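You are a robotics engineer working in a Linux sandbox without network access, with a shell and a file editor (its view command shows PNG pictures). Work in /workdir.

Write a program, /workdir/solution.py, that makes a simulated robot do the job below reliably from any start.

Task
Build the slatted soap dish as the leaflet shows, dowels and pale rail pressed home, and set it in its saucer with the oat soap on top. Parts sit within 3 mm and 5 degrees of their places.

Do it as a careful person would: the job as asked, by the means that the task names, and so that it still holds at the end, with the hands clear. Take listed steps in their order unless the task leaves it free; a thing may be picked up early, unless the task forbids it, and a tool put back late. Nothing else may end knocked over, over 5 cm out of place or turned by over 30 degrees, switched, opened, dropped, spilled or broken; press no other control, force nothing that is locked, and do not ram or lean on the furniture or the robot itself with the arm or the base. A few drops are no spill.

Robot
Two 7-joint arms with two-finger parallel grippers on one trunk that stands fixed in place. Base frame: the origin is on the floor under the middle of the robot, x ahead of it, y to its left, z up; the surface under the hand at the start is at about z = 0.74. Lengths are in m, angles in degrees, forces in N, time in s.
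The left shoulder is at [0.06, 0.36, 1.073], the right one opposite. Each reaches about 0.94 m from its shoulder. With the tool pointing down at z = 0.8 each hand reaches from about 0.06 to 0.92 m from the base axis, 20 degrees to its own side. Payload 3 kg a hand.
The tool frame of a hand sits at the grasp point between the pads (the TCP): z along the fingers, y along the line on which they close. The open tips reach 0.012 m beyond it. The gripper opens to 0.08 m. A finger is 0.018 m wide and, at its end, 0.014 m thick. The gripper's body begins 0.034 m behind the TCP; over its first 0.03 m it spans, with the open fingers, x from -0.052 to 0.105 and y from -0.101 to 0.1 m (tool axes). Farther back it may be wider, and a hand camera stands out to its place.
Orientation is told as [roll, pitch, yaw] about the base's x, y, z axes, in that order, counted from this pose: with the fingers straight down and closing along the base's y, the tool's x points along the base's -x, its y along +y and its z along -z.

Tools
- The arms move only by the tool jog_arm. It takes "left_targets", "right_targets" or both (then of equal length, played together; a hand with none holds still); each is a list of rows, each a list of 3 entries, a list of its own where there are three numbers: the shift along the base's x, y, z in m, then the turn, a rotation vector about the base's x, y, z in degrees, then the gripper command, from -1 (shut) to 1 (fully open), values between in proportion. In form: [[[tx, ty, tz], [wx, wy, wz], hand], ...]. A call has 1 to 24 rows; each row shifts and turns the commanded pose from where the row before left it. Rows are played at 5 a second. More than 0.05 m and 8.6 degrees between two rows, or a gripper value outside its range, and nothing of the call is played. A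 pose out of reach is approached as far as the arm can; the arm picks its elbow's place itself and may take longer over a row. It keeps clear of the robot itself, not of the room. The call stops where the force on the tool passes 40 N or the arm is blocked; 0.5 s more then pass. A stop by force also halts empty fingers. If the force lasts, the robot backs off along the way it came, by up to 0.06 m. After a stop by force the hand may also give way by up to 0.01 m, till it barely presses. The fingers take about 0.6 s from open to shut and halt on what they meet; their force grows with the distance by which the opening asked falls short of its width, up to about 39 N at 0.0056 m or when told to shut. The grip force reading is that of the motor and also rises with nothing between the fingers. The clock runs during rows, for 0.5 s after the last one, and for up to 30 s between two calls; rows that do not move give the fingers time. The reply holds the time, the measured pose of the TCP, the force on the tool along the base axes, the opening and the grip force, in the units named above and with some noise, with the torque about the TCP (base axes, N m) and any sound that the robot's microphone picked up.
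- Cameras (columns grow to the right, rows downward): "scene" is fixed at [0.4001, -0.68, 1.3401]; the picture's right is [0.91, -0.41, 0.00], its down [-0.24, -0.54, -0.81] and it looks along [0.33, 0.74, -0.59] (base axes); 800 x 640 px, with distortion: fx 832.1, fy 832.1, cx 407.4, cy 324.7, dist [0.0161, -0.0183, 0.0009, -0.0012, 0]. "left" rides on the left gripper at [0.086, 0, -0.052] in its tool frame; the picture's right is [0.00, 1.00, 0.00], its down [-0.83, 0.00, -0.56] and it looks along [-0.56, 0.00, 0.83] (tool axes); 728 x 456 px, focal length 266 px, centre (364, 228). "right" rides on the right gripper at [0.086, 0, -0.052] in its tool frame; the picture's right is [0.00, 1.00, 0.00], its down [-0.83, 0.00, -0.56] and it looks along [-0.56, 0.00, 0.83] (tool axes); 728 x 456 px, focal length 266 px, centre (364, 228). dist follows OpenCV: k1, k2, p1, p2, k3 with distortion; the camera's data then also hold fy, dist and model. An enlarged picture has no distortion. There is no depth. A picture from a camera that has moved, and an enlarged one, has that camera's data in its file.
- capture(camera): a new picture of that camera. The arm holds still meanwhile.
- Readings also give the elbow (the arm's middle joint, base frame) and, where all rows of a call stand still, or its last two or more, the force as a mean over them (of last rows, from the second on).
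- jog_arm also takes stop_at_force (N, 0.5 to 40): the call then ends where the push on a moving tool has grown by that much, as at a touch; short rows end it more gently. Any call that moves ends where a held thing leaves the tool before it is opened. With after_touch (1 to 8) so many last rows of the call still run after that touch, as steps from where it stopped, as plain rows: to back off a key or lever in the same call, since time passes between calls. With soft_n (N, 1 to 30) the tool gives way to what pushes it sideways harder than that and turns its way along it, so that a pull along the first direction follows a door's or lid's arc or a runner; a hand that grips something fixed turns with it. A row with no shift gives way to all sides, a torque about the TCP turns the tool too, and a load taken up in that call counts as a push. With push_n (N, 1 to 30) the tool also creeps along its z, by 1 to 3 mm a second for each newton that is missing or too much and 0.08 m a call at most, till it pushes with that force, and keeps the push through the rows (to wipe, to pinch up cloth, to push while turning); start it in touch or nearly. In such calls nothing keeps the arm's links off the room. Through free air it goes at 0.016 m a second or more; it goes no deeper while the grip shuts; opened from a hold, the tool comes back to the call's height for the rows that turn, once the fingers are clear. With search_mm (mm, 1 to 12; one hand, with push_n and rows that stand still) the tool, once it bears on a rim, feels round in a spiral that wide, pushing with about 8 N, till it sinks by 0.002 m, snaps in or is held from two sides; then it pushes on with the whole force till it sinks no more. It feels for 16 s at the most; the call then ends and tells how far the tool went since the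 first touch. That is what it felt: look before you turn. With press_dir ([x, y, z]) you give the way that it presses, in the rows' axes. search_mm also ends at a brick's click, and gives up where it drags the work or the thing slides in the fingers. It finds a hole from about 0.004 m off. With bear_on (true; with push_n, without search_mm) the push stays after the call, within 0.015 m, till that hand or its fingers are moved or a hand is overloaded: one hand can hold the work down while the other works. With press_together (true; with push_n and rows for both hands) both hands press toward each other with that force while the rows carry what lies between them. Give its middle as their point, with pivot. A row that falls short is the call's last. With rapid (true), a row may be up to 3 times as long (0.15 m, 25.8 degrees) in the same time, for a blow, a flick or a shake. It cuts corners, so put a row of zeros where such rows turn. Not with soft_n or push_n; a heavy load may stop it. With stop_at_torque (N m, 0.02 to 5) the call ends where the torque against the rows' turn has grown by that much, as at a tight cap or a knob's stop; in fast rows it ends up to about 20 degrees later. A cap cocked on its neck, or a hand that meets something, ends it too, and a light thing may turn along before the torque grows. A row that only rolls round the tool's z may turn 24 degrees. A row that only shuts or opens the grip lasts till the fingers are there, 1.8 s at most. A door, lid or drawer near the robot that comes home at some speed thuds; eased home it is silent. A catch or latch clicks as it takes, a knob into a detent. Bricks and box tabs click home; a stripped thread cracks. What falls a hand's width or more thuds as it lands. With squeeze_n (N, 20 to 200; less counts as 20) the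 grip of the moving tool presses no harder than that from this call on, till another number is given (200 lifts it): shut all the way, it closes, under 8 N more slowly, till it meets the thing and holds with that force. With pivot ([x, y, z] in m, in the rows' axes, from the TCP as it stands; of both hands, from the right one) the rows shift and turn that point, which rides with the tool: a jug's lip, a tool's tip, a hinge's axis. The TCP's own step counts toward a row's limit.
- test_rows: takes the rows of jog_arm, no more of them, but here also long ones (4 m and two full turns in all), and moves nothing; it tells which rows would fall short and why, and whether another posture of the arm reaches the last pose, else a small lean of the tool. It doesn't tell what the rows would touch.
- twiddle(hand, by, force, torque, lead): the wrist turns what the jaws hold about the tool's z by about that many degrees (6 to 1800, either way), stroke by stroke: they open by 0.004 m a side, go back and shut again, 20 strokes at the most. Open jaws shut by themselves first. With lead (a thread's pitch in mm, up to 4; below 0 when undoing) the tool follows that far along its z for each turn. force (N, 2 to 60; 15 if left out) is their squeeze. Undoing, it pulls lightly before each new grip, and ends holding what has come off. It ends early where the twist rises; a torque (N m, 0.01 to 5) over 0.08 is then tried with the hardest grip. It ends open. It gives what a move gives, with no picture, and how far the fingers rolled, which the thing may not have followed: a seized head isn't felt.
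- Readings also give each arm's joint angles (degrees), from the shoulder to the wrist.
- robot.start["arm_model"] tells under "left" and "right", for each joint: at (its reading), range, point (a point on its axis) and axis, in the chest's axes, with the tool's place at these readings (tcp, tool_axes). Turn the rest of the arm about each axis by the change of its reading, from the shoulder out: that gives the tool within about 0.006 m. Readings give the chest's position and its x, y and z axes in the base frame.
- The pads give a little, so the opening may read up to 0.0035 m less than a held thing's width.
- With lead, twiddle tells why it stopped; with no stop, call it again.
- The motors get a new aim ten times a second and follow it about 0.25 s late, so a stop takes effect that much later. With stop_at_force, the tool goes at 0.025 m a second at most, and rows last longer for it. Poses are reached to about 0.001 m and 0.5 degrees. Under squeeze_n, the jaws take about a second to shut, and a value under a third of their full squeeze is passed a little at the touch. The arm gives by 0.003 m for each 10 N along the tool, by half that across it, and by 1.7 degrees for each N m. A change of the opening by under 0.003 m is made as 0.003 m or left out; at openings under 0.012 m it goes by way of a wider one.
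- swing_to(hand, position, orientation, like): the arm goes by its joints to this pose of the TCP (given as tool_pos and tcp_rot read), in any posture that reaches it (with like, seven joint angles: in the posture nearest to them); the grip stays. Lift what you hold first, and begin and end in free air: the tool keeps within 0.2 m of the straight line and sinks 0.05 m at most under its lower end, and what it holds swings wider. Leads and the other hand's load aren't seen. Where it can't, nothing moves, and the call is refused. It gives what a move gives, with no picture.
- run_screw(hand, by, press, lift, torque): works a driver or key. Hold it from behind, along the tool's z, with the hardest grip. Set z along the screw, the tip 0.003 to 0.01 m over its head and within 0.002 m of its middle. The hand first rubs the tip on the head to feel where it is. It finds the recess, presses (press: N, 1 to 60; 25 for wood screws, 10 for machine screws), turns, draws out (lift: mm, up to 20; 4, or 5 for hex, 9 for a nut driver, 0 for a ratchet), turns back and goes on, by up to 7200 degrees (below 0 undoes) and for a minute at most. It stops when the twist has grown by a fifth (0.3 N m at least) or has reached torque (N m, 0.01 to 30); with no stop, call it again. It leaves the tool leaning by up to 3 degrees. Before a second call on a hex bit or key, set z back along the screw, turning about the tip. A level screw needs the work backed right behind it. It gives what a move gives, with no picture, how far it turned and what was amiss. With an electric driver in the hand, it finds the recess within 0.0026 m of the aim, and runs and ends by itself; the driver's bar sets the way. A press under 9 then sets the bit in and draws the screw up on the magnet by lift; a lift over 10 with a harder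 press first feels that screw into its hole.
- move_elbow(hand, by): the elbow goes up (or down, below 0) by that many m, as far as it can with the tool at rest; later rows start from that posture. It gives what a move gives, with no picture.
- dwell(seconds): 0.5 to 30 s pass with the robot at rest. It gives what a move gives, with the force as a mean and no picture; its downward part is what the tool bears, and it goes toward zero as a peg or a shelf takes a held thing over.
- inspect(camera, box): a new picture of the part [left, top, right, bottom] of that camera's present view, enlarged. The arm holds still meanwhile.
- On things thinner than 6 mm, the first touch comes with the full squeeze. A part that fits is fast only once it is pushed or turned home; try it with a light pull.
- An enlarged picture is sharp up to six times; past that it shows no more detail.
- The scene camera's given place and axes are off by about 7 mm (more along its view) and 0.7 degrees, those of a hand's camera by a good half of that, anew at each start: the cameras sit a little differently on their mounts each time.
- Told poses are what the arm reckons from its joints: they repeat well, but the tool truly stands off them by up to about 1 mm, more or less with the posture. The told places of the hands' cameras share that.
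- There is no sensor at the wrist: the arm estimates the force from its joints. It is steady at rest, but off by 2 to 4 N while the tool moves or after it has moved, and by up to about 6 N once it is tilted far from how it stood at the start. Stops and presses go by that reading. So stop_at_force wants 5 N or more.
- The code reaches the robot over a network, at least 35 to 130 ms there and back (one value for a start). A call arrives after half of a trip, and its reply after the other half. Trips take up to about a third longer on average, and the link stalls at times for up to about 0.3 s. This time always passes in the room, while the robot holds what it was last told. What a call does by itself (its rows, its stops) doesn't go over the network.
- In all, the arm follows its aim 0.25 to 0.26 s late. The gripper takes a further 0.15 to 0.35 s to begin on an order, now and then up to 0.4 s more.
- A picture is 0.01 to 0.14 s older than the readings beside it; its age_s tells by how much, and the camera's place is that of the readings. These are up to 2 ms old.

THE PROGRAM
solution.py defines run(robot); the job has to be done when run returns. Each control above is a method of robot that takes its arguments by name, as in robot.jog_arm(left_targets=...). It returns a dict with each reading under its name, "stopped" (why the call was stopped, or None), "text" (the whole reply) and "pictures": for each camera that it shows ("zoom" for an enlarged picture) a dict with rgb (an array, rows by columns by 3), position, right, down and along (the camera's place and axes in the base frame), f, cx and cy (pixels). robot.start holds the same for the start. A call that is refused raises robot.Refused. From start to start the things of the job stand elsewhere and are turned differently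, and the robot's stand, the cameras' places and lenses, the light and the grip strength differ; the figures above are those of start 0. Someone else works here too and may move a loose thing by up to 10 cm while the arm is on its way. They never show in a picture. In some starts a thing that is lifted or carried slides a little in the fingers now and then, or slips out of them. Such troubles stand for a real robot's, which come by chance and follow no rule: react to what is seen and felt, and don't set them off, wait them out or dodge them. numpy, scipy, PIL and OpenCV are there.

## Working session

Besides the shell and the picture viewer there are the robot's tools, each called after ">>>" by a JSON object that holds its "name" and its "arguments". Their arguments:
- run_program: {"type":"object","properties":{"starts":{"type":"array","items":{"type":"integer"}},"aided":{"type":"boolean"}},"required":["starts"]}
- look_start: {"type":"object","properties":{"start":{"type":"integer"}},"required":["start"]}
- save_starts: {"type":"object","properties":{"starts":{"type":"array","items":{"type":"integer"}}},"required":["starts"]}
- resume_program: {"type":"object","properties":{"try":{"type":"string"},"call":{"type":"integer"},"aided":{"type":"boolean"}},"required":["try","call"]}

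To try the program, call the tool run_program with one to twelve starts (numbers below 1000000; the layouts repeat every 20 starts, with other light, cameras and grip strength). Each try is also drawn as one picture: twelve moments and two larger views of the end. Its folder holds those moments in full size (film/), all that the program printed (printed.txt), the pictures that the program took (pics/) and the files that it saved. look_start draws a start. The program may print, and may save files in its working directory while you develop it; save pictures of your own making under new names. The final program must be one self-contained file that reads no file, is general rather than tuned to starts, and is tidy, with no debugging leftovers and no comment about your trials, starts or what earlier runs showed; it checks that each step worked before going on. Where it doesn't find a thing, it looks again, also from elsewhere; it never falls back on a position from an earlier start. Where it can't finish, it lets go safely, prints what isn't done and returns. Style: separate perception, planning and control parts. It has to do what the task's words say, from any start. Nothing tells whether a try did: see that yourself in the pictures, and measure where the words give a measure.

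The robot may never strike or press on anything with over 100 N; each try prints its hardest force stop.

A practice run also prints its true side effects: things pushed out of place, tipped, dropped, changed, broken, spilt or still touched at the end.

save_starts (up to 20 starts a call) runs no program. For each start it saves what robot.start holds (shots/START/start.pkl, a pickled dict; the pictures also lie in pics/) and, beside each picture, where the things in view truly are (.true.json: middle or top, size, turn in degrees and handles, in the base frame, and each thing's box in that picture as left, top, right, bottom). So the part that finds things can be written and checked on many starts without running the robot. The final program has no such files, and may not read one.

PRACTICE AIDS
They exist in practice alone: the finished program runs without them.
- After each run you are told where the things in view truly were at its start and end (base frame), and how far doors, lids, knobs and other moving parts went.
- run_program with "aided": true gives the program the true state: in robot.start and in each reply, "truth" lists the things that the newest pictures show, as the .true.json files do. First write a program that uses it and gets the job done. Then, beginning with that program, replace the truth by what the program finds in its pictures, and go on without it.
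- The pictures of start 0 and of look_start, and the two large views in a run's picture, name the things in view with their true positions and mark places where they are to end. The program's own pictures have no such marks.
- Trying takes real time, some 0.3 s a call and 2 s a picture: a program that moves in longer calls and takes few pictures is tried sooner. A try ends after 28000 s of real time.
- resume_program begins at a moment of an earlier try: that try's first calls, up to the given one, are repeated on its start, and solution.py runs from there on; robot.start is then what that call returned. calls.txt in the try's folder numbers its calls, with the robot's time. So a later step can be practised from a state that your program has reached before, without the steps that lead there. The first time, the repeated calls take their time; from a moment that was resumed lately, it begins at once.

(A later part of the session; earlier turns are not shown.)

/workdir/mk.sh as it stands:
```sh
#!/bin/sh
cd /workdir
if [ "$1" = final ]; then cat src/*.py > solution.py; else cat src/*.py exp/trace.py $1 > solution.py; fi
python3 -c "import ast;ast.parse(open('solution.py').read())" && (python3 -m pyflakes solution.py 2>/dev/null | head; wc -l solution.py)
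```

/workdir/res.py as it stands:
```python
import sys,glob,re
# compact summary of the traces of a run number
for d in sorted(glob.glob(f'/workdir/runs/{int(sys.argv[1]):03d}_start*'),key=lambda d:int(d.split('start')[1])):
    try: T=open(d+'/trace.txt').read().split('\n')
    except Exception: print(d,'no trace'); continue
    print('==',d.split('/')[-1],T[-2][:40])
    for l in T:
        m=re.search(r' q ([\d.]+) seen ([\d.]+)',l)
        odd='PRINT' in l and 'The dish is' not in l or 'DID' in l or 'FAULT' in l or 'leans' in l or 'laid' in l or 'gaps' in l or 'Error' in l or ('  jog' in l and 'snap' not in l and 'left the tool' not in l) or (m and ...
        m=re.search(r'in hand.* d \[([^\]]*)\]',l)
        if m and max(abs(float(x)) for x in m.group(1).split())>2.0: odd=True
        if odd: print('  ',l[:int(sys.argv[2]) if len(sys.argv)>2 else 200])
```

```bash
cd /workdir && cat src/e_control.py
```

```text
# ======================================================================================
# Control: the two hands
# ======================================================================================

LIGHT_FORCE = 12.0
SAG = 0.00004       # outward yield of the arm for each newton of push
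PARKED_JOINTS = [-20.0, -36.0, -3.0, 152.0, -3.0, 65.0, -21.0]


class Trouble(Exception):
    """A step did not work out; the job looks again and decides how to go on."""


class Hand:
    """One arm with its gripper and camera. It keeps track of its commanded pose and its load."""

    def __init__(self, robot, side):
        self.robot, self.side = robot, side
        self.sign = 1 if side == "left" else -1
        self.reading = robot.start
        self.aim = self.pose
        self.grip = 2 * self.opening / 0.08 - 1
        self.mount, self.white = np.zeros(6), None
        self.load, self.held, self.grasp = None, None, None

    @property
    def pose(self):
        pose = shift(*self.reading[self.side + "_tool_pos"])
        pose[:3, :3] = Rotation.from_euler("xyz", self.reading[self.side + "_tcp_rot"], degrees=True).as_matrix()
        return pose @ FINGERS_DOWN

    @property
    def opening(self):
        return min(0.08, float(self.reading[self.side + "_opening"]))

    @property
    def lift(self):
        """The upward force on the tool."""
        return float(self.reading[self.side + "_ft_force"][2])

    def boxes(self):
        return hand_boxes(self.opening, self.load.skin(self.held) if self.load else None)

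    def command(self, control, **arguments):
        try:
            self.reading = control(**arguments)
        except self.robot.Refused as refusal:
            raise Trouble(f"a move of the {self.side} hand was refused: {refusal}") from refusal
        if self.reading["stopped"]:
            self.aim = self.pose
        if self.load:
            self.load.pose = self.pose @ self.held
        return self.reading

    def play(self, rows, **options):
        return self.command(self.robot.jog_arm, **{self.side + "_targets": rows}, **options)

    def still(self, count):
        return [[[0.0, 0.0, 0.0], [0.0, 0.0, 0.0], self.grip]] * count

    def rows(self, waypoints, speed):
        """Rows from the commanded pose through the waypoints, easing in and out."""
        rows = []
        for index, (start, end) in enumerate(zip([self.aim] + waypoints, waypoints)):
            step, swing = place(end) - place(start), rotation_between(start, end)
            need = max(np.linalg.norm(step) / (speed / 5), np.linalg.norm(swing) / min(8.0, 60 * speed))
            first, last = [0.5] * (index == 0), [0.5] * (index == len(waypoints) - 1)
            shares = first + [1.0] * int(np.ceil(max(need - sum(first + last), 1e-9 * (not first + last)))) + last
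            rows += [[(step * share / sum(shares)).tolist(), (swing * share / sum(shares)).tolist(), self.grip]
                     for share in shares]
        return rows

    def move(self, *waypoints, speed=0.22, settle=1, touching=False, **options):
        """Go through the waypoints. In free air, the pose reached becomes the commanded one."""
        rows = self.rows(list(waypoints), speed) + self.still(settle)
        for first in range(0, len(rows), 24):
            reply = self.play(rows[first:first + 24], **options)
            if reply["stopped"] or "out of reach" in reply["text"]:
                self.rest()
                self.check_load()
                raise Trouble(f"the {self.side} hand stopped short: {reply['stopped'] or 'out of reach'}")
        self.aim = waypoints[-1] if touching or not settle else self.pose
        self.check_load()

    def approach(self, goal, settle=1):
        """Go to a pose close to things, slowly and stopping at a touch."""
        self.move(goal, speed=0.05, settle=settle, stop_at_force=9)

    def check_load(self):
        if self.load and not self.holds():
            name, self.load = self.load.name, None
            raise Trouble(f"the {name} slipped out of the {self.side} hand")

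    def rest(self):
        self.play(self.still(3))
        self.aim = self.pose

    def regain_posture(self):
        """Undo the arm's drift toward the ends of its joints: a wrist folded over, or an elbow sunk aside."""
        joints = self.reading[self.side + "_joint angles"]
        if joints[5] < 0 and self.pose[2, 3] > 0.9:
            self.command(self.robot.swing_to, hand=self.side, position=place(parking(self.sign)).tolist(),
                         orientation=[0.0, 0.0, 0.0], like=PARKED_JOINTS)
        elif abs(joints[2]) > 20:
            self.command(self.robot.move_elbow, hand=self.side, by=0.3)
        else:
            return
        self.aim = self.pose

    def open(self, opening):
        self.load = None
        grip = float(np.clip(2 * opening / 0.08 - 1, -1, 1))
        if grip != self.grip:
            self.grip = grip
            self.play(self.still(1))

    def holds(self):
        return -0.004 < self.opening - self.grasp.width < 0.003

    def take(self, thing, grasp, squeeze=200):
        """Shut the fingers on a thing that lies between them."""
        self.grip, self.grasp = -1.0, grasp
        self.play(self.still(1), squeeze_n=squeeze)
        if not self.holds():
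            self.rest()
        if not self.holds():
            self.open(grasp.opening)
            raise Trouble(f"the {self.side} hand missed the {thing.name}")
        self.load, self.held = thing, inverse(self.pose) @ thing.pose

    def align(self, goal):
        """Nudge the tool until it stands right over the goal, as its joints move in small jerks."""
        for _ in range(5):
            error = place(goal)[:2] - place(self.pose)[:2]
            if np.linalg.norm(error) < 0.00035:
                break
            self.move(nudged(self.aim, [*0.7 * error, 0.0, *rotation_between(self.pose, goal)]),
                      speed=0.02, settle=0, touching=True)

    def bear(self, goal, force, mouth=1.0):
        """Go straight down to the goal and on, until something snaps home or resists with this force.

        While the tool is higher above the goal than the mouth, it pushes lightly only. The arm
        yields outward under load, which the strides make up for. Gives whether a snap was heard
        and how far above the goal the tool ended.
        """
        outward = from_shoulder(self.sign, place(goal))
        outward = outward / np.linalg.norm(outward)
        unloaded, push, allowed_for, snapped = self.lift, 0.0, 0.0, False
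        for _ in range(40):
            error = place(goal) - place(self.pose)
            limit = np.interp(-error[2], [mouth - 0.003, mouth], [force, min(force, LIGHT_FORCE)])
            if push >= limit - 1 or error[2] > 0.006:
                break
            steer = 0.5 * error[:2] * (np.linalg.norm(error[:2]) > 0.0007) - SAG * (push - allowed_for) * outward
            depth = float(np.clip((limit - push) * 0.0004, 0.0008, 0.002))
            self.move(shift(*steer, -depth) @ self.aim, speed=0.02, settle=0, touching=True)
            allowed_for, push = push, self.lift - unloaded
            if "snap" in self.reading["text"] and not snapped:
                snapped, force, mouth = True, min(force, push + 6), 1.0
        return snapped, self.pose[2, 3] - goal[2, 3]

    def ease(self):
        """Take the push off the tool where it stands."""
        self.move(shift(z=-0.0003) @ self.pose, speed=0.04)

    def press(self, goal, force, mouth=1.0):
        outcome = self.bear(goal, force, mouth)
        self.ease()
        return outcome

    def look(self, box=None):
        if box is None:
            picture = self.robot.capture(camera=self.side)["pictures"][self.side]
        else:
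            picture = self.robot.inspect(camera=self.side, box=box)["pictures"]["zoom"]
        view = View(picture, self.pose, self.opening, self.mount, self.white)
        if self.white is None:
            self.white = view.white
        return view
```

```bash
cd /workdir && ./mk.sh && diff -r src src_v4 | head -150
```

```text
1835 solution.py
diff -r src/a_geometry.py src_v4/a_geometry.py
32d31
< HOLE_RIM = 0.0056                           # radius at the rail's face
diff -r src/b_view.py src_v4/b_view.py
139,140c139
<             toward = (own_eye - own_points) / np.linalg.norm(own_eye - own_points, axis=1, keepdims=True)
<             free &= ~solid.hides(own_eye, own_points + 0.004 * toward, 0.0006)
---
>             free &= ~solid.hides(own_eye, own_points + 0.03 * (own_eye - own_points), 0.0006)
diff -r src/c_find.py src_v4/c_find.py
133,136c133
<         if abs(firm[1].values[4]) < 0.8:
<             return firm
<         tipped = attempt(held, [0.0004, 0.0008, 0.002, 0.1, 4.0, 0.3], 0.005)   # the firm fit takes a tip for a shift
<         return tipped if tipped[1].quality > 0.93 else firm
---
>         return firm
168,178d164
< 
< 
< def hole_offset(view, frame):
<     """How far along the dark rail its open holes lie from where they are expected, seen from its open end."""
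<     offsets = np.arange(-0.004, 0.004, 0.0001)
<     rims = np.array([[x - HOLE_RIM, y, RAIL[2] / 2] for hole, x in enumerate(HOLES) if hole not in frame.fitted
<                      for y in (-0.001, 0.0, 0.001)])
<     shades = seen_at(view, view.rgb[..., 0], apply(frame.pose, rims[:, None] + np.outer(offsets, [1, 0, 0])))
<     shade = mean_of_seen(shades[np.isfinite(shades).all(axis=1)])
<     fall = -ndimage.gaussian_filter1d(shade, 3, order=1)
<     return offsets[fall.argmax()] if fall.max() > 0.02 * shade.max() else 0.0
diff -r src/f_job.py src_v4/f_job.py
7c7
< CLOSE_UP = [76, 56, 652, 416]       # takes in a held dowel and, over any hole, one end of the rail
---
> CLOSE_UP = [108, 120, 620, 440]
11c11
< MOST_TRIES = 20
---
> MOST_TRIES = 12
49,55c49,52
<         """A view from the one of these tool poses that best suits a hand, an empty one if possible."""
<         def choose(hands):
<             return best((merit(hand.sign, [pose], 0.07, obstacles), (hand, pose)) for hand in hands for pose in poses)
< 
<         both = self.hands.values()
<         obstacles = self.scene.obstacles(*(hand.load for hand in both))
<         choice = choose(hand for hand in both if not hand.load) or choose(both)
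---
>         """A view from the one of these tool poses that best suits an empty hand."""
>         obstacles = self.scene.obstacles()
>         choice = best((merit(sign, [pose], 0.07, obstacles), (hand, pose))
>                       for sign, hand in self.hands.items() if not hand.load for pose in poses)
58,62c55,56
<         hand, pose = choice
<         if hand.load:
<             self.put_away(hand)
<         hand.open(0.07)
<         return self.look_from(hand, [pose])[0]
---
>         choice[0].open(0.07)
>         return self.look_from(choice[0], [choice[1]])[0]
209,210d202
<             if target is self.frame and hand.load.name == "dowel":
<                 target.pose = target.pose @ shift(hole_offset(view, target))
```

>>> {"name": "run_program", "arguments": {"starts": [111,4,9,17,12,6], "aided": true}}

```text
start 111: the program ran to its end; ended at 585 s after 374 calls; force stops 0; side effects: none; picture: runs/046_start111/film.png
truly, at the start (base frame, m): drip saucer middle [0.719, 0.14, 0.746], turned 177.0 degrees; dark rail middle [0.54, 0.172, 0.747], turned -104.0 degrees; oat soap middle [0.747, -0.139, 0.753], turned 66.0 degrees; slat dowel middle [0.657, 0.319, 0.783], turned 73.0 degrees; slat dowel middle [0.646, 0.28, 0.783], turned 73.0 degrees; slat dowel middle [0.696, 0.307, 0.783], turned 73.0 degrees; slat dowel middle [0.684, 0.269, 0.783], turned 73.0 degrees; slat dowel middle [0.734, 0.295, 0.783], turned 73.0 degrees; slat dowel middle [0.722, 0.257, 0.783], turned 73.0 degrees; pale rail middle [0.636, -0.079, 0.747], turned -140.0 degrees; dowel block middle [0.69, 0.288, 0.752], turned -107.0 degrees; rose lip balm middle [0.605, -0.282, 0.776], turned -125.0 degrees; honey lip balm middle [0.655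, -0.282, 0.776], turned -25.0 degrees; mint lip balm middle [0.605, -0.328, 0.776], turned -75.0 degrees
truly, at the end (base frame, m): drip saucer middle [0.719, 0.14, 0.746], turned 177.0 degrees; dark rail middle [0.721, 0.176, 0.758], turned 177.0 degrees; oat soap middle [0.718, 0.141, 0.775], turned 177.0 degrees; slat dowel middle [0.709, 0.14, 0.757], turned -3.0 degrees; slat dowel middle [0.67, 0.143, 0.757], turned -3.0 degrees; slat dowel middle [0.748, 0.138, 0.757], turned -3.0 degrees; slat dowel middle [0.69, 0.142, 0.757], turned -3.0 degrees; slat dowel middle [0.767, 0.137, 0.757], turned -3.0 degrees; slat dowel middle [0.728, 0.139, 0.757], turned -3.0 degrees; pale rail middle [0.717, 0.103, 0.758], turned 177.0 degrees; mint lip balm middle [0.605, -0.328, 0.776], turned -75.0 degrees; cap board middle [0.595, -0.665, 0.746], turned -90.0 degrees; rose lip balm middle [0.605, -0.282, 0.776], turned -125.0 degrees; display stand middle [0.675, -0.49, 0.766], turned -90.0 degrees; mint lip balm middle [0.655, -0.328, 0.776], turned -150.0 degrees
The dish is built and lies in its saucer with the soap.

start 4: the program ran to its end; ended at 535 s after 352 calls; force stops 0; side effects: none; picture: runs/046_start4/film.png
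truly, at the start (base frame, m): drip saucer middle [0.683, -0.033, 0.746], turned -78.0 degrees; dark rail middle [0.494, -0.02, 0.747], turned 2.0 degrees; oat soap middle [0.561, -0.157, 0.753], turned 92.0 degrees; slat dowel middle [0.66, 0.189, 0.783], turned 67.0 degrees; slat dowel middle [0.645, 0.153, 0.783], turned 67.0 degrees; slat dowel middle [0.697, 0.174, 0.783], turned 67.0 degrees; slat dowel middle [0.681, 0.137, 0.783], turned 67.0 degrees; slat dowel middle [0.734, 0.158, 0.783], turned 67.0 degrees; slat dowel middle [0.718, 0.121, 0.783], turned 67.0 degrees; pale rail middle [0.488, -0.304, 0.747], turned 9.0 degrees; dowel block middle [0.689, 0.155, 0.752], turned -113.0 degrees; honey lip balm middle [0.605, -0.432, 0.776], turned -25.0 degrees; rose lip balm middle [0.555, -0.432, 0.776], turned -125.0 degrees; honey lip balm middle [0.655, -0.432, 0.776], turned -100.0 degrees; mint lip balm middle [0.605, -0.478, 0.776], turned -150.0 degrees; mint lip balm middle [0.555, -0.478, 0.776], turned -75.0 degrees
truly, at the end (base frame, m): drip saucer middle [0.683, -0.033, 0.746], turned -78.0 degrees; dark rail middle [0.719, -0.026, 0.758], turned 101.0 degrees; oat soap middle [0.684, -0.032, 0.775], turned 101.0 degrees; slat dowel middle [0.685, -0.043, 0.757], turned 101.0 degrees; slat dowel middle [0.674, 0.015, 0.758], turned 101.0 degrees; slat dowel middle [0.689, -0.062, 0.757], turned 101.0 degrees; slat dowel middle [0.677, -0.004, 0.757], turned 101.0 degrees; slat dowel middle [0.693, -0.081, 0.758], turned 101.0 degrees; slat dowel middle [0.681, -0.023, 0.757], turned 101.0 degrees; pale rail middle [0.647, -0.04, 0.758], turned 101.0 degrees; mint lip balm middle [0.555, -0.478, 0.776], turned -75.0 degrees; rose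 lip balm middle [0.555, -0.432, 0.776], turned -125.0 degrees; mint lip balm middle [0.605, -0.478, 0.776], turned -150.0 degrees; honey lip balm middle [0.605, -0.432, 0.776], turned -25.0 degrees; pouring block middle [0.605, -0.455, 0.75], turned -90.0 degrees; rose lip balm middle [0.655, -0.478, 0.776], turned -50.0 degrees
lay the soap on the dish: the soap is not where it was
The dish is built and lies in its saucer with the soap.

start 9: the program ran to its end; ended at 496 s after 330 calls; force stops 0; side effects: none; picture: runs/046_start9/film.png
truly, at the start (base frame, m): drip saucer middle [0.567, -0.049, 0.746], turned -97.0 degrees; dark rail middle [0.401, 0.155, 0.747], turned 98.0 degrees; oat soap middle [0.356, -0.097, 0.753], turned 116.0 degrees; slat dowel middle [0.489, 0.249, 0.783], turned 86.0 degrees; slat dowel middle [0.486, 0.209, 0.783], turned 86.0 degrees; slat dowel middle [0.529, 0.246, 0.783], turned 86.0 degrees; slat dowel middle [0.526, 0.206, 0.783], turned 86.0 degrees; slat dowel middle [0.569, 0.244, 0.783], turned 86.0 degrees; slat dowel middle [0.566, 0.204, 0.783], turned 86.0 degrees; pale rail middle [0.527, -0.223, 0.747], turned 108.0 degrees; dowel block middle [0.528, 0.226, 0.752], turned -94.0 degrees; leaflet middle [0.792, -0.032, 0.873], turned -101.0 degrees; honey lip balm middle [0.555, -0.382, 0.776], turned -100.0 degrees; honey lip balm middle [0.505, -0.382, 0.776], turned -25.0 degrees; rose lip balm middle [0.455, -0.382, 0.776], turned -125.0 degrees; rose lip balm middle [0.555, -0.428, 0.776], turned -50.0 degrees
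truly, at the end (base frame, m): drip saucer middle [0.567, -0.049, 0.746], turned -97.0 degrees; dark rail middle [0.604, -0.054, 0.758], turned -97.0 degrees; oat soap middle [0.568, -0.048, 0.775], turned 83.0 degrees; slat dowel middle [0.571, -0.02, 0.757], turned -96.0 degrees; slat dowel middle [0.573, -0.001, 0.757], turned -97.0 degrees; slat dowel middle [0.566, -0.059, 0.757], turned -96.0 degrees; slat dowel middle [0.569, -0.04, 0.757], turned -96.0 degrees; slat dowel middle [0.562, -0.098, 0.757], turned -97.0 degrees; slat dowel middle [0.564, -0.078, 0.757], turned -97.0 degrees; pale rail middle [0.531, -0.045, 0.758], turned -97.0 degrees; mint lip balm middle [0.455, -0.428, 0.776], turned -75.0 degrees; rose lip balm middle [0.455, -0.382, 0.776], turned -125.0 degrees; mint lip balm middle [0.505, -0.428, 0.776], turned -150.0 degrees; honey lip balm middle [0.505, -0.382, 0.776], turned -25.0 degrees; rose lip balm middle [0.555, -0.428, 0.776], turned -50.0 degrees; display stand middle [0.525, -0.59, 0.766], turned -90.0 degrees
The dish is built and lies in its saucer with the soap.

start 17: the program ran to its end; ended at 530 s after 342 calls; force stops 0; side effects: none; picture: runs/046_start17/film.png
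truly, at the start (base frame, m): drip saucer middle [0.596, -0.099, 0.746], turned -92.0 degrees; dark rail middle [0.415, 0.064, 0.747], turned 8.0 degrees; oat soap middle [0.659, -0.281, 0.753], turned -96.0 degrees; slat dowel middle [0.537, 0.111, 0.783], turned 94.0 degrees; slat dowel middle [0.54, 0.071, 0.783], turned 94.0 degrees; slat dowel middle [0.577, 0.114, 0.783], turned 94.0 degrees; slat dowel middle [0.58, 0.074, 0.783], turned 94.0 degrees; slat dowel middle [0.617, 0.117, 0.783], turned 94.0 degrees; slat dowel middle [0.62, 0.077, 0.783], turned 94.0 degrees; pale rail middle [0.463, -0.161, 0.747], turned -86.0 degrees; dowel block middle [0.579, 0.094, 0.752], turned -86.0 degrees; rose lip balm middle [0.505, -0.482, 0.776], turned -125.0 degrees; honey lip balm middle [0.555, -0.482, 0.776], turned -25.0 degrees; honey lip balm middle [0.605, -0.482, 0.776], turned -100.0 degrees; mint lip balm middle [0.505, -0.528, 0.776], turned -75.0 degrees; mint lip balm middle [0.555, -0.528, 0.776], turned -150.0 degrees
truly, at the end (base frame, m): drip saucer middle [0.596, -0.099, 0.746], turned -92.0 degrees; dark rail middle [0.632, -0.099, 0.758], turned -92.0 degrees; oat soap middle [0.596, -0.098, 0.775], turned -92.0 degrees; slat dowel middle [0.597, -0.068, 0.757], turned 92.0 degrees; slat dowel middle [0.598, -0.049, 0.757], turned -92.0 degrees; slat dowel middle [0.596, -0.107, 0.757], turned -93.0 degrees; slat dowel middle [0.596, -0.088, 0.757], turned -92.0 degrees; slat dowel middle [0.594, -0.147, 0.757], turned -92.0 degrees; slat dowel middle [0.595, -0.127, 0.757], turned -92.0 degrees; pale rail middle [0.559, -0.096, 0.758], turned 88.0 degrees; rose lip balm middle [0.505, -0.482, 0.776], turned -125.0 degrees; mint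 lip balm middle [0.505, -0.528, 0.776], turned -75.0 degrees; honey lip balm middle [0.555, -0.482, 0.776], turned -25.0 degrees; mint lip balm middle [0.555, -0.528, 0.776], turned -150.0 degrees; pouring block middle [0.555, -0.505, 0.75], turned -90.0 degrees; honey lip balm middle [0.605, -0.482, 0.776], turned -100.0 degrees
The dish is built and lies in its saucer with the soap.

start 12: the program ran to its end; ended at 604 s after 387 calls; force stops 0; side effects: none; picture: runs/046_start12/film.png
truly, at the start (base frame, m): drip saucer middle [0.7, 0.025, 0.746], turned -102.0 degrees; dark rail middle [0.518, 0.16, 0.747], turned 8.0 degrees; oat soap middle [0.521, 0.004, 0.753], turned 145.0 degrees; slat dowel middle [0.65, 0.224, 0.783], turned 81.0 degrees; slat dowel middle [0.644, 0.184, 0.783], turned 81.0 degrees; slat dowel middle [0.69, 0.217, 0.783], turned 81.0 degrees; slat dowel middle [0.684, 0.178, 0.783], turned 81.0 degrees; slat dowel middle [0.729, 0.211, 0.783], turned 81.0 degrees; slat dowel middle [0.723, 0.172, 0.783], turned 81.0 degrees; pale rail middle [0.56, -0.205, 0.747], turned -102.0 degrees; honey lip balm middle [0.655, -0.382, 0.776], turned -25.0 degrees; rose lip balm middle [0.605, -0.382, 0.776], turned -125.0 degrees; honey lip balm middle [0.705, -0.382, 0.776], turned -100.0 degrees; dowel block middle [0.687, 0.198, 0.752], turned -99.0 degrees; mint lip balm middle [0.655, -0.428, 0.776], turned -150.0 degrees; leaflet middle [0.951, -0.1, 0.873], turned -82.0 degrees
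truly, at the end (base frame, m): drip saucer middle [0.7, 0.025, 0.746], turned -102.0 degrees; dark rail middle [0.736, 0.017, 0.757], turned -102.0 degrees; oat soap middle [0.699, 0.024, 0.775], turned 78.0 degrees; slat dowel middle [0.694, -0.004, 0.757], turned -104.0 degrees; slat dowel middle [0.69, -0.023, 0.757], turned -102.0 degrees; slat dowel middle [0.706, 0.053, 0.757], turned -102.0 degrees; slat dowel middle [0.698, 0.015, 0.757], turned -102.0 degrees; slat dowel middle [0.71, 0.072, 0.757], turned -102.0 degrees; slat dowel middle [0.702, 0.034, 0.757], turned -102.0 degrees; pale rail middle [0.664, 0.032, 0.757], turned 78.0 degrees; mint lip balm middle [0.605, -0.428, 0.776], turned -75.0 degrees; rose lip balm middle [0.605, -0.382, 0.776], turned -125.0 degrees; mint lip balm middle [0.655, -0.428, 0.776], turned -150.0 degrees; honey lip balm middle [0.655, -0.382, 0.776], turned -25.0 degrees; pouring block middle [0.655, -0.405, 0.75], turned -90.0 degrees; display stand middle [0.675, -0.59, 0.766], turned -90.0 degrees
fit dowel 3: the dowel slipped out of the left hand
fit dowel 3: there is no way to get at the dowel
The dish is built and lies in its saucer with the soap.

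start 6: the program ran to its end; ended at 569 s after 383 calls; force stops 0; side effects: none; picture: runs/046_start6/film.png
truly, at the start (base frame, m): drip saucer middle [0.447, -0.187, 0.746], turned -100.0 degrees; dark rail middle [0.434, 0.216, 0.747], turned 58.0 degrees; oat soap middle [0.654, -0.067, 0.753], turned -66.0 degrees; slat dowel middle [0.585, 0.198, 0.783], turned 72.0 degrees; slat dowel middle [0.573, 0.159, 0.783], turned 72.0 degrees; slat dowel middle [0.623, 0.186, 0.783], turned 72.0 degrees; slat dowel middle [0.611, 0.147, 0.783], turned 72.0 degrees; slat dowel middle [0.661, 0.173, 0.783], turned 72.0 degrees; slat dowel middle [0.649, 0.135, 0.783], turned 72.0 degrees; pale rail middle [0.496, 0.052, 0.747], turned -148.0 degrees; rose lip balm middle [0.505, -0.332, 0.776], turned -125.0 degrees; dowel block middle [0.617, 0.166, 0.752], turned -108.0 degrees; honey lip balm middle [0.555, -0.332, 0.776], turned -25.0 degrees; honey lip balm middle [0.605, -0.332, 0.776], turned -100.0 degrees; mint lip balm middle [0.505, -0.378, 0.776], turned -75.0 degrees; mint lip balm middle [0.555, -0.378, 0.776], turned -150.0 degrees
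truly, at the end (base frame, m): drip saucer middle [0.447, -0.187, 0.746], turned -100.0 degrees; dark rail middle [0.483, -0.193, 0.758], turned -100.0 degrees; oat soap middle [0.447, -0.187, 0.775], turned -100.0 degrees; slat dowel middle [0.452, -0.158, 0.757], turned -99.0 degrees; slat dowel middle [0.455, -0.139, 0.757], turned -99.0 degrees; slat dowel middle [0.446, -0.197, 0.757], turned -99.0 degrees; slat dowel middle [0.449, -0.178, 0.757], turned -99.0 degrees; slat dowel middle [0.439, -0.235, 0.757], turned -100.0 degrees; slat dowel middle [0.443, -0.216, 0.757], turned -100.0 degrees; pale rail middle [0.411, -0.181, 0.758], turned 80.0 degrees; mint lip balm middle [0.505, -0.378, 0.776], turned -75.0 degrees; rose lip balm middle [0.505, -0.332, 0.776], turned -125.0 degrees; mint lip balm middle [0.555, -0.378, 0.776], turned -150.0 degrees; display stand middle [0.575, -0.54, 0.766], turned -90.0 degrees; honey lip balm middle [0.555, -0.332, 0.776], turned -25.0 degrees; rose lip balm middle [0.605, -0.378, 0.776], turned -50.0 degrees
fit dowel 3: the dowel slipped out of the left hand
The dish is built and lies in its saucer with the soap.
```

```bash
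cd /workdir && python3 res.py 46 220; grep -n "no way" -B25 -A25 runs/046_start12/trace.txt | cut -c1-200
```

```text
== 046_start4 [352 535s] cpu 29.899913184
   [219 322s]   leans [ 0.2  0.1 -0.1  0.1 -0.2 -0.1] [-0.4  0.  -0.   0.1 -0.3 -0.2] [1. 1. 1. 1. 1. 1.]
   [256 373s]   gaps [0. 0.] 0.99
   [278 418s]   DID hand_over []
   [298 448s]   laid [0.0007 0.1394] [0.1753 8.9157]
   [303 455s]   locate soap v 43 [ 0.5618 -0.1575  0.753 ] -87.0 d [ 0.8 -0.6  0.5] q 0.08 seen 1.0
   [303 455s]   locate soap v 43 [ 0.5693 -0.1496  0.753 ] -92.5 d [ 8.2  7.2 -5.1] q 0.06 seen 1.0
   [303 455s] PRINT lay the soap on the dish: the soap is not where it was
   [314 474s]   DID look_again []
   [319 490s]   laid [0.0007 0.1946] [0.1192 8.8633]
   [349 527s]   laid [0.0008 0.2084] [0.0013 0.2707]
== 046_start6 [383 569s] cpu 32.190459047000004
   [103 176s] PRINT fit dowel 3: the dowel slipped out of the left hand
   [116 202s]   DID look_again []
   [214 333s]   in hand dowel v 35 [ 0.   0.4 45.6] d [ 0.1  0.4 21.1 -0.  -0.3  0. ] q 0.97 seen 0.79
   [246 369s]   DID press_dowel [0, (0.0, 0.0)]
   [251 377s]   leans [ 1.5  0.2  0.1 -0.1 -0.4 -0.1] [ 0.1 -0.3  0.1 -0.1 -0.1 -0. ] [1. 1. 1. 1. 1. 1.]
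   [266 399s]   DID press_dowel [np.int64(0), array([0.0015, 0.0001])]
   [270 406s]   leans [ 0.   0.1  0.1 -0.1 -0.2  0. ] [ 0.2 -0.2  0.1 -0.  -0.1  0. ] [1. 1. 1. 1. 1. 1.]
   [302 450s]   gaps [-0.1 -0.1] 1.0
   [323 489s]   DID hand_over []
   [347 521s]   laid [0.0002 0.0585] [ 0.24   32.9666]
   [359 539s]   in hand soap v 53 [-0.4 -0.8 18.3] d [-0.4 -1.3  7.2 -0.1  0.7 -0.1] q 0.99 seen 0.61
   [380 562s]   laid [0.0003 0.0228] [0.0003 0.3367]
== 046_start9 [330 496s] cpu 24.357385
   [223 325s]   leans [ 0.6 -0.2 -0.7  0.1 -0.   0.2] [ 0.1 -0.2 -0.1 -0.1 -0.1  0.2] [1. 1. 1. 1. 1. 1.]
   [257 382s]   gaps [0.1 0.1] 0.99
   [277 419s]   DID hand_over []
   [297 450s]   laid [0.0002 0.1871] [ 0.2173 32.8815]
   [327 489s]   laid [0.0002 0.2227] [0.0013 0.1108]
== 046_start12 [387 604s] cpu 38.189421583999994
   [102 173s] PRINT fit dowel 3: the dowel slipped out of the left hand
   [114 195s]   DID look_again []
   [114 195s] PRINT fit dowel 3: there is no way to get at the dowel
   [126 230s]   DID look_again []
   [146 269s]   DID move_aside ['dark rail']
   [267 430s]   leans [ 0.1  0.1  0.6  0.  -0.1 -0. ] [-0.1 -0.1 -0.4 -0.1 -0.2 -0.3] [1. 1. 1. 1. 1. 1.]
   [302 478s]   gaps [ 0.1 -0.1] 0.98
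   [322 512s]   DID hand_over []
   [349 549s]   laid [0.0005 0.2217] [ 0.1818 66.839 ]
   [383 594s]   laid [0.0002 0.2051] [0.0004 0.0109]
== 046_start17 [342 530s] cpu 29.682825321
   [226 347s]   leans [-0.4 -0.5  0.2  0.2  0.  -0.3] [ 0.2  0.3 -0.  -0.1 -0.1 -0.1] [1. 1. 1. 1. 1. 1.]
   [238 373s]   in hand pale rail v 34 [ 0.2  0.3 11. ] d [ 0.   0.4  2.9  0.  -0.1 -0.1] q 1.0 seen 0.83
   [263 407s]   gaps [ 0.3 -0. ] 0.99
   [284 447s]   DID hand_over []
   [312 488s]   laid [0.0011 0.0972] [0.1954 4.2576]
   [339 523s]   laid [0.0008 0.1114] [0.0007 0.285 ]
== 046_start111 [374 585s] cpu 26.61161993
   [133 222s]   in hand dowel v 24 [ 0.2 -0.6 33. ] d [-0.  -0.6  8.3 -0.1 -0.5 -0. ] q 1.0 seen 0.72
   [164 259s]   DID press_dowel [2, (0.0, 0.0)]
   [225 339s]   leans [ 0.7  0.1  0.4  0.6 -0.1 -0.1] [-0.1 -0.1  0.3 -0.3 -0.  -0.2] [1. 1. 1. 1. 1. 1.]
   [263 401s]   gaps [ 0.2 -0.1] 1.0
   [284 443s]   DID hand_over []
   [306 478s]   laid [0.0003 0.0147] [ 0.2804 68.7399]
   [334 522s]   DID move_aside ['soap']
   [371 578s]   laid [0.0004 0.0019] [0.0009 0.2557]
21-[62 119s]   jog left [0.5663 0.167  0.8086] op 0.0099 F [-1.7, -0.1, 17.9]  ['heard: snap']
22-[64 121s]   press 10.5:0(0.3,0.6) 8.0:2(0.5,0.8) 7.1:4(0.1,-0.3) 6.3:6(0.4,-0.3) 5.7:9(0.4,-0.7) 5.2:12(0.3,-0.7) 4.2:15(0.5,-0.5) 3.8:17(0.4,-0.5) 1.7:17(0.6,-0.4) -0.1:18(0.9,-0.3)S -0.2:22(0.8,-
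23-[69 127s]   locate dowel v 17 [0.6499 0.2234 0.783 ] 0.0 d [0.3 0.  0. ] q 1.0 seen 0.4
24-[72 132s]   take left dowel [0.6501 0.2233 0.8067] yaw 0 op 0.0098 34.3
25-[76 139s]   in hand dowel v 18 [ 0.  -0.4 23.7] d [-0.1 -0.4 -0.  -0.  -0.  -0. ] q 1.0 seen 0.67
26-[76 139s]   locate dark rail v 18 [0.5178 0.1594 0.7475] 8.4 d [-0.1 -0.7 -0. ] q 0.98 seen 0.94
27-[76 139s]   holes 0.4
28-[78 141s]   in hand dowel v 19 [ 0.  -0.4 23.5] d [ 0.   0.  -0.1 -0.   0.2  0. ] q 0.98 seen 0.67
29-[78 141s]   locate dark rail v 19 [0.5181 0.1594 0.7475] 8.4 d [-0.1 -0.  -0. ] q 0.98 seen 0.78
30-[78 141s]   holes 0.2
31-[89 153s]   jog left [0.5477 0.1638 0.8076] op 0.0098 F [-0.8, 0.0, 18.0]  ['heard: snap']
32-[90 154s]   press 10.2:0(-0.2,-0.1) 8.0:2(-0.2,0.1) 7.3:4(-0.1,-0.2) 6.6:7(0.1,-0.0) 5.6:9(0.2,-0.1) 5.1:13(0.7,-0.1) 4.2:15(0.3,-0.1) 3.0:16(0.7,-0.2) 1.8:17(0.3,0.1) 0.1:18(0.5,-0.2)S 0.1:23(0.7,
33-[95 160s]   locate dowel v 20 [0.6832 0.1775 0.783 ] 29.8 d [ 0.5 -0.3 -0.2] q 1.0 seen 0.52
34-[98 165s]   take left dowel [0.6835 0.1781 0.807 ] yaw 30 op 0.0099 33.9
35-[101 172s]   jog left [0.5253 0.1811 0.8507] op 0.0 F [-0.8, 0.4, 0.8] stopped in row 9 (left hand): the held thing left the tool; the commanded pose is now the measured one ['stopped in row 9 (lef
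36-[102 173s] PRINT fit dowel 3: the dowel slipped out of the left hand
37-[104 178s]   elbow right [ 11. -42. -30. 151. -22.  69.  -5.] -> [-23. -36.  -0. 152.  -1.  64. -23.] [0.0002 0.0007 0.    ] 1.9
38-[107 183s]   elbow right [ -6. -28.  32. 145.  17.  61.  14.] -> [  3. -26.  24. 145.  12.  60.  18.] [ 0.0001 -0.0007 -0.0001] 1.2
39-[114 195s]   search block (array([0.6867, 0.1967, 0.752 ]), -9, array([0., 0., 1.]))
40-[114 195s]   search saucer (array([0.6993, 0.0229, 0.7465]), 78, array([0., 0., 1.]))
41-[114 195s]   search pale rail (array([ 0.5595, -0.2066,  0.7475]), 78, array([0., 0., 1.]))
42-[114 195s]   search dark rail (array([0.5189, 0.159 , 0.7475]), 8, array([0., 0., 1.]))
43-[114 195s]   search soap (array([0.5205, 0.0024, 0.753 ]), -35, array([0., 0., 1.]))
44-[114 195s]   search dowel (array([ 0.6432, -0.508 ,  0.745 ]), 90, array([ 1., -0.,  0.]))
45-[114 195s]   DID look_again []
46:[114 195s] PRINT fit dowel 3: there is no way to get at the dowel
47-[116 213s]   elbow left [-20. -37.  -3. 152.  -2.  65. -22.] -> [ -5. -38. -17. 151. -12.  66. -14.] [ 0.0001 -0.0002 -0.0001] 1.2
48-[119 218s]   elbow left [ 19.  -4.  27. 124.   2.  59.  45.] -> [ 19.  -4.  27. 124.   2.  59.  45.] [0.0001 0.0002 0.    ] 0.9
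49-[126 230s]   search block (array([0.6859, 0.1973, 0.752 ]), -9, array([0., 0., 1.]))
50-[126 230s]   search saucer (array([0.6989, 0.0244, 0.7465]), 78, array([0., 0., 1.]))
51-[126 230s]   search pale rail (array([ 0.5589, -0.2058,  0.7475]), 78, array([0., 0., 1.]))
52-[126 230s]   search dark rail (array([0.5184, 0.1599, 0.7475]), 8, array([0., 0., 1.]))
53-[126 230s]   search soap (array([0.5198, 0.0037, 0.753 ]), -35, array([0., 0., 1.]))
54-[126 230s]   search dowel (array([0.5239, 0.1798, 0.778 ]), -90, array([0., 0., 1.]))
55-[126 230s]   DID look_again []
56-[130 245s]   locate dark rail v 29 [0.5186 0.1596 0.7475] 8.2 d [ 0.4  0.2 -0.2] q 0.98 seen 1.56
57-[133 250s]   take left dark rail [0.5474 0.1641 0.8079] yaw 9 op 0.0098 33.9
58-[137 259s]   in hand dark rail v 30 [29.6 -0.8 60.1] d [ 0.4 -0.4 -0.2 -0.  -0.1 -0.7] q 0.98 seen 1.41
59-[143 266s]   press 0.9:2(0.1,-0.0) 0.4:3(0.2,-0.4) 0.4:6(0.2,-0.5)
60-[146 269s]   DID move_aside ['dark rail']
61-[148 272s]   locate dowel v 31 [0.5245 0.1798 0.778 ] 29.8 d [ 0.6 -0.1 -0.2] q 1.0 seen 1.0
62-[151 277s]   take left dowel [0.5244 0.18   0.8018] yaw 30 op 0.0099 33.7
63-[155 286s]   in hand dowel v 32 [-0.2 -0.3 23.7] d [-0.3 -0.  -0.1 -0.   0.   0. ] q 1.0 seen 0.83
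64-[155 286s]   locate dark rail v 32 [ 0.5406 -0.0801  0.7475] 8.4 d [ 0.6 -0.1  0. ] q 0.96 seen 1.22
65-[155 286s]   holes 0.2
66-[157 288s]   in hand dowel v 33 [-0.1 -0.5 23.9] d [ 0.1 -0.2  0.1 -0.1 -0.1  0. ] q 1.0 seen 0.83
67-[157 288s]   locate dark rail v 33 [ 0.5403 -0.0802  0.7475] 8.4 d [-0.4 -0.1  0. ] q 0.98 seen 1.07
68-[157 288s]   holes 0.3
69-[168 300s]   jog left [ 0.5507 -0.0787  0.808 ] op 0.0099 F [-1.2, 0.9, 16.7]  ['heard: snap']
70-[171 303s]   press 10.2:1(0.1,-0.3) 8.0:2(0.0,-0.4) 7.0:4(0.3,-0.2) 6.2:6(0.2,-0.2) 5.7:8(0.4,-0.5) 5.2:11(0.2,-0.6) 4.2:14(0.4,-0.5) 3.7:16(0.6,-0.8) 1.7:16(0.5,-0.6) 0.1:17(0.6,-0.5)S -0.1:20(0.7
71-[176 310s]   locate dowel v 34 [0.7224 0.1709 0.783 ] 45.0 d [ 0.4 -0.7  0. ] q 0.99 seen 0.67
```

```bash
cd /workdir && cat src/d_plan.py
```

```text
# ======================================================================================
# Planning: reach, clearance, grasps, free spots and routes
# ======================================================================================

SHOULDER = np.array([0.06, 0.36])
WRIST_RANGE = (-190.0, 100.0)
REACH = 0.785
LEAST_ROOM = 0.003

# The hand as boxes (lower and upper corner, tool frame), drawn out backwards along its approach.
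BODY = [((-0.022, -0.102, -0.4), (0.022, 0.102, -0.034)),
        ((-0.032, -0.104, -0.4), (0.032, 0.104, -0.050)),
        ((-0.053, -0.025, -0.4), (0.0, 0.025, -0.042)),
        ((0.0, -0.016, -0.4), (0.118, 0.016, -0.046)),
        ((-0.055, -0.055, -0.4), (0.055, 0.055, -0.100))]
FINGER_STEPS = [(0.015, FINGERTIP), (0.022, -0.006), (0.028, -0.021)]    # thickness, up to this z


@dataclass
class Grasp:
    """The tool's pose in a thing's frame, the width it grips and the opening it comes with."""
    tool: np.ndarray
    width: float
    opening: float


def grasps_across(width, height, places=(0.0,), spare=0.014):
    return [Grasp(down(x, 0, height, yaw), width, width + spare) for x in places for yaw in (0, 180)]


def moved_grasps(poses, grasps):
    return [Grasp(pose @ grasp.tool, grasp.width, grasp.opening) for pose in poses for grasp in grasps]


DOWEL_GRASPS = grasps_across(2 * DOWEL_RADIUS, 0.024)
FALLEN_GRASPS = moved_grasps([turn(y=90) @ half for half in HALF_TURNS],      # the camera at the short end
                             grasps_across(2 * DOWEL_RADIUS, 0.009, (0.026, 0.017))[1::2])
RAIL_GRASPS = grasps_across(RAIL[1], 0.008)
RAIL_END_GRASPS = grasps_across(RAIL[1], 0.008, (0.0, -0.025, 0.025, -0.045, 0.045))
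SOAP_GRASPS = grasps_across(SOAP[1], 0.0115, spare=0.012)
UPRIGHT_GRASPS = moved_grasps(DISH_TURNS, grasps_across(RAIL[1], RAIL_SPACING + 0.0075)[:1])
LEDGE_GRASPS = moved_grasps([way @ turn(x=90) for way in DISH_TURNS],
                            grasps_across(RAIL[2], DOWEL_RADIUS + 0.0015 + FINGERTIP))


def grasps_for(thing):
    """The grasps by which a thing, as far as it is built, can be moved about."""
    if "pale rail" in thing.fitted:
        return UPRIGHT_GRASPS + LEDGE_GRASPS
    if thing.fitted:
        return moved_grasps([dowel_seat(min(thing.fitted, key=lambda hole: abs(HOLES[hole])))], DOWEL_GRASPS)
    return {"soap": SOAP_GRASPS, "dowel": FALLEN_GRASPS}.get(thing.name, RAIL_END_GRASPS)


class Scene:
    """What is known to be on the table."""

    def __init__(self, table, things, fixtures):
        self.table, self.things, self.fixtures = table, things, fixtures

    def named(self, name):
        return [thing for thing in self.things if thing.name == name]

    def pieces(self, *without):
        return [piece for thing in self.things if thing not in without for piece in thing.pieces()]

    def obstacles(self, *without):
        return np.vstack([self.fixtures] + [thing.skin() for thing in self.things if thing not in without])

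    def inset(self, points):
        """How far the outermost of the points lies inside the table's edges."""
        cells = np.clip(np.round((points[:, :2] - MAP[0, 0]) / CELL).astype(int), 0, np.array(MAP.shape[:2]) - 1)
        return self.table[cells[:, 0], cells[:, 1]].min()


def yaw_of(tool):
    return heading(tool[:3, 1]) - 90


def from_shoulder(sign, position):
    return position[:2] - SHOULDER * [1, sign]


def nearer_hand(thing):
    return 1 if thing.pose[1, 3] > 0 else -1


def wrist_angle(sign, tool):
    """Roughly the last joint's angle for this pose of the left (sign 1) or right (-1) hand."""
    return wrap(sign * (yaw_of(tool) - heading(from_shoulder(sign, place(tool)))) + 45) - 45


def strain(sign, tool):
    """From 0 for an easy pose to 1 at the limits of the arm's reach or wrist."""
    middle, half = np.mean(WRIST_RANGE), np.ptp(WRIST_RANGE) / 2
    stretch = (np.linalg.norm(from_shoulder(sign, place(tool))) - 0.5) / (REACH - 0.5)
    return max(abs(stretch), abs(wrist_angle(sign, tool) - middle) / half)


def hand_boxes(opening, load=None):
    """The hand's boxes. A load is given by its points in the tool frame, and is left room to sag."""
    boxes = BODY + [((-0.01, low, -0.4), (0.01, low + thickness, z)) for thickness, z in FINGER_STEPS
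                    for low in (opening / 2, -opening / 2 - thickness)]
    return np.array(boxes if load is None else boxes + [(load.min(axis=0), load.max(axis=0) + [0, 0, 0.015])])


def clearance(tool, boxes, obstacles):
    """The least distance between the hand's boxes and the obstacle points, 0.05 at the most."""
    local = apply(inverse(tool), obstacles)
    near = ((local > boxes[:, 0].min(axis=0) - 0.05) & (local < boxes[:, 1].max(axis=0) + 0.05)).all(axis=1)
    gaps = np.maximum(boxes[:, :1] - local[near], local[near] - boxes[:, 1:]).clip(0)
    return float(np.sqrt((gaps ** 2).sum(axis=-1).min(initial=0.05 ** 2)))


def merit(sign, tools, opening, obstacles):
    """How well these tool poses suit a hand: higher is better, and None if one is not possible."""
    boxes, effort = hand_boxes(opening), max(strain(sign, tool) for tool in tools)
    if effort > 1 or any(tool[2, 2] > -0.6 or tool[2, 3] + (boxes * tool[2, :3]).min(axis=1).sum(axis=1).min()
                         < TABLE + 0.0005 for tool in tools):
        return None
    room = min(clearance(tool, boxes, obstacles) for tool in tools)
    return None if room < LEAST_ROOM else min(room, 0.015) / 0.015 - effort ** 4


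def best(options):
    """Of (merit, choice) pairs, the choice with the highest merit; None if none is possible."""
    possible = [option for option in options if option[0] is not None]
    return max(possible, key=lambda option: option[0])[1] if possible else None


def plan_carry(pose, grasps, goals, obstacles, signs=(1, -1)):
    """The (sign, grasp) with which a hand best takes a thing from its pose to one of the goals."""
    def rate(sign, grasp, goal):
        value = merit(sign, [pose @ grasp.tool, goal @ grasp.tool], grasp.opening, obstacles)
        twist = abs(wrist_angle(sign, pose @ grasp.tool) - wrist_angle(sign, goal @ grasp.tool))
        return None if value is None else value - twist / 600 - 10 * abs(grasp.tool[0, 3])

    return best((rate(sign, grasp, goal), (sign, grasp)) for sign in signs for grasp in grasps for goal in goals)


def can_grip(thing, obstacles):
    return plan_carry(thing.pose, grasps_for(thing), [thing.pose], obstacles) is not None


def fingertips_on(thing):
    """Tool poses, upright and leaning, that have the shut fingertips on the middle of a thing's top."""
    top = [*place(thing.pose)[:2], thing.skin()[:, 2].max()]
    for yaw, lean in itertools.product(range(0, 360, 30), ((0, 0), (25, 0), (-25, 0), (0, 25), (0, -25))):
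        tool = down(0, 0, 0, yaw) @ turn(*lean)
        tips = apply(tool, box_corners((-0.009, 0.009), (-0.014, 0.014), (FINGERTIP,)))
        yield shift(*top - tips[tips[:, 2] < tips[:, 2].min() + 1e-6].mean(axis=0)) @ tool


def plan_drag(scene, thing):
    """How fingertips on a hemmed-in thing draw it to where it can be gripped: sign, tool pose and shift."""
    obstacles = scene.obstacles(thing)
    others, rim = cKDTree(obstacles[:, :2]), thing.skin()[::3]
    least = min(0.015, others.query(rim[:, :2])[0].min()) - 0.002
    holds = [(sign, tool) for sign in (1, -1) for tool in fingertips_on(thing)
             if merit(sign, [tool], 0.0, obstacles) is not None]
    options = []
    for length, angle in itertools.product((0.04, 0.06, 0.09, 0.12), range(0, 360, 15)):
        path = [shift(*turn(z=angle)[:3, 0] * length * share) for share in np.linspace(0, 1, 5)]
        if scene.inset(apply(path[-1], rim)) > 0.015 and all(
                others.query(apply(step, rim)[:, :2])[0].min() > least for step in path):
            ease = max((merit(sign, [path[-1] @ thing.pose @ grasp.tool], grasp.opening, obstacles) or -1)
                       for sign in (1, -1) for grasp in grasps_for(thing))
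            if ease > 0:
                options.append((ease - 5 * length, path))
    for _, path in sorted(options, key=lambda option: -option[0]):
        rated = [(merit(sign, [step @ tool for step in path], 0.0, obstacles), sign, tool) for sign, tool in holds]
        hold = best((value and value - 3 * tool[2, 2], (sign, tool)) for value, sign, tool in rated)
        if hold:
            return *hold, path[-1]
    return None


def free_spots(scene, thing, resting, near):
    """Poses like the resting one on the open table, those nearest to a place and least turned first."""
    others = cKDTree(scene.obstacles(thing)[:, :2])
    moves = [(x, y, yaw) for x in np.arange(0.36, 0.74, 0.02) for y in np.arange(-0.36, 0.32, 0.02)
             for yaw in (0, -30, 30, -60, 60, 90)]
    moves.sort(key=lambda move: np.hypot(move[0] - near[0], move[1] - near[1]) + abs(move[2]) / 2000)
    outline_points = thing.skin(np.eye(4))[::7]
    for x, y, yaw in moves:
        pose = slid(resting, [x - resting[0, 3], y - resting[1, 3], yaw])
        points = apply(pose, outline_points)
        if scene.inset(points) > 0.02 and np.isinf(others.query(points[:, :2], distance_upper_bound=0.025)[0]).all():
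            yield pose


def sweep(sign, start, goal, height):
    """Close-set poses, no lower than the height, from start to goal; the wrist turns the way it can."""
    wrists = [wrist_angle(sign, tool) for tool in (start, goal)]
    leans = [turn(z=-yaw_of(tool)) @ shift(*-place(tool)) @ tool for tool in (start, goal)]
    swing = rotation_between(*leans)
    count = 3 * int(max(distance(start, goal) / 0.045, abs(np.diff(wrists)[0]) / 6, np.linalg.norm(swing) / 6) + 1)
    poses = []
    for share in np.linspace(0, 1, count + 1):
        position = (1 - share) * place(start) + share * place(goal)
        yaw = heading(from_shoulder(sign, position)) + sign * np.interp(share, [0, 1], wrists)
        poses.append(shift(*position[:2], max(position[2], height)) @ turn(z=yaw) @ turn(*share * swing) @ leans[0])
    return poses


def plan_route(sign, start, goal, boxes, obstacles, lowest):
    """Waypoints from above the start to above the goal, as low as leaves good room."""
    for height in np.arange(lowest, 1.1, 0.015):
        poses = sweep(sign, start, goal, height)
        if all(clearance(pose, boxes, obstacles) > 0.015 for pose in poses):
            break
    return poses[::3]


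def parking(sign):
    return down(0.38, 0.5 * sign, 1.08, 0)


def survey_poses(sign, number):
    """Four poses from which a hand sees the whole work area; they vary from one survey to the next."""
    middle = (-0.07, -0.02, -0.12)[number % 3]
    return [down(x, middle + sign * y, z, -sign * yaw) for x, y, z, yaw in
            ((0.42, 0.05, 1.06, 0), (0.40, 0.30, 1.06, 0), (0.55, 0.29, 1.04, 90), (0.60, 0.17, 1.04, 170))]


def poses_around(sign, position, height, wrists):
    """Tool poses above a place, at several angles of the wrist, within the hand's reach."""
    offset = from_shoulder(sign, position)
    spot = position[:2] - offset * max(0.0, 1 - (REACH - 0.03) / np.linalg.norm(offset))
    return [down(*spot, height, heading(offset) + sign * wrist) for wrist in wrists]


def meeting_pose(giver, thing):
    """The giver's tool pose for a handover: it leans the dish's face or a dowel's end toward the other hand."""
    yaw = -90 * giver if thing.name == "dowel" else 0
    return shift(0.48, 0.032 * giver, 0.929) @ turn(x=-45 * giver) @ down(0, 0, 0, yaw)


def taking_grasp(giver, dish_pose):
    """The other hand's grasp on the ledge of the lower rail of a dish that is held out to it."""
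    facing = turn(x=45 * giver) @ FINGERS_DOWN
    return min(LEDGE_GRASPS, key=lambda grasp: np.linalg.norm(rotation_between(facing, dish_pose @ grasp.tool))
               + 100 * (dish_pose @ grasp.tool)[2, 3])


def corner_gap(thing, pose):
    """How far a thing would stick out of its present shape if it stood at this other pose."""
    return cKDTree(thing.skin()).query(thing.skin(pose))[0].max()


def misfit(pose, goals):
    """The distance and the angle between a pose and the nearest of the goals."""
    return min(((distance(pose, goal), float(np.linalg.norm(rotation_between(pose, goal)))) for goal in goals),
               key=lambda errors: errors[0] + errors[1] / 1000)
```

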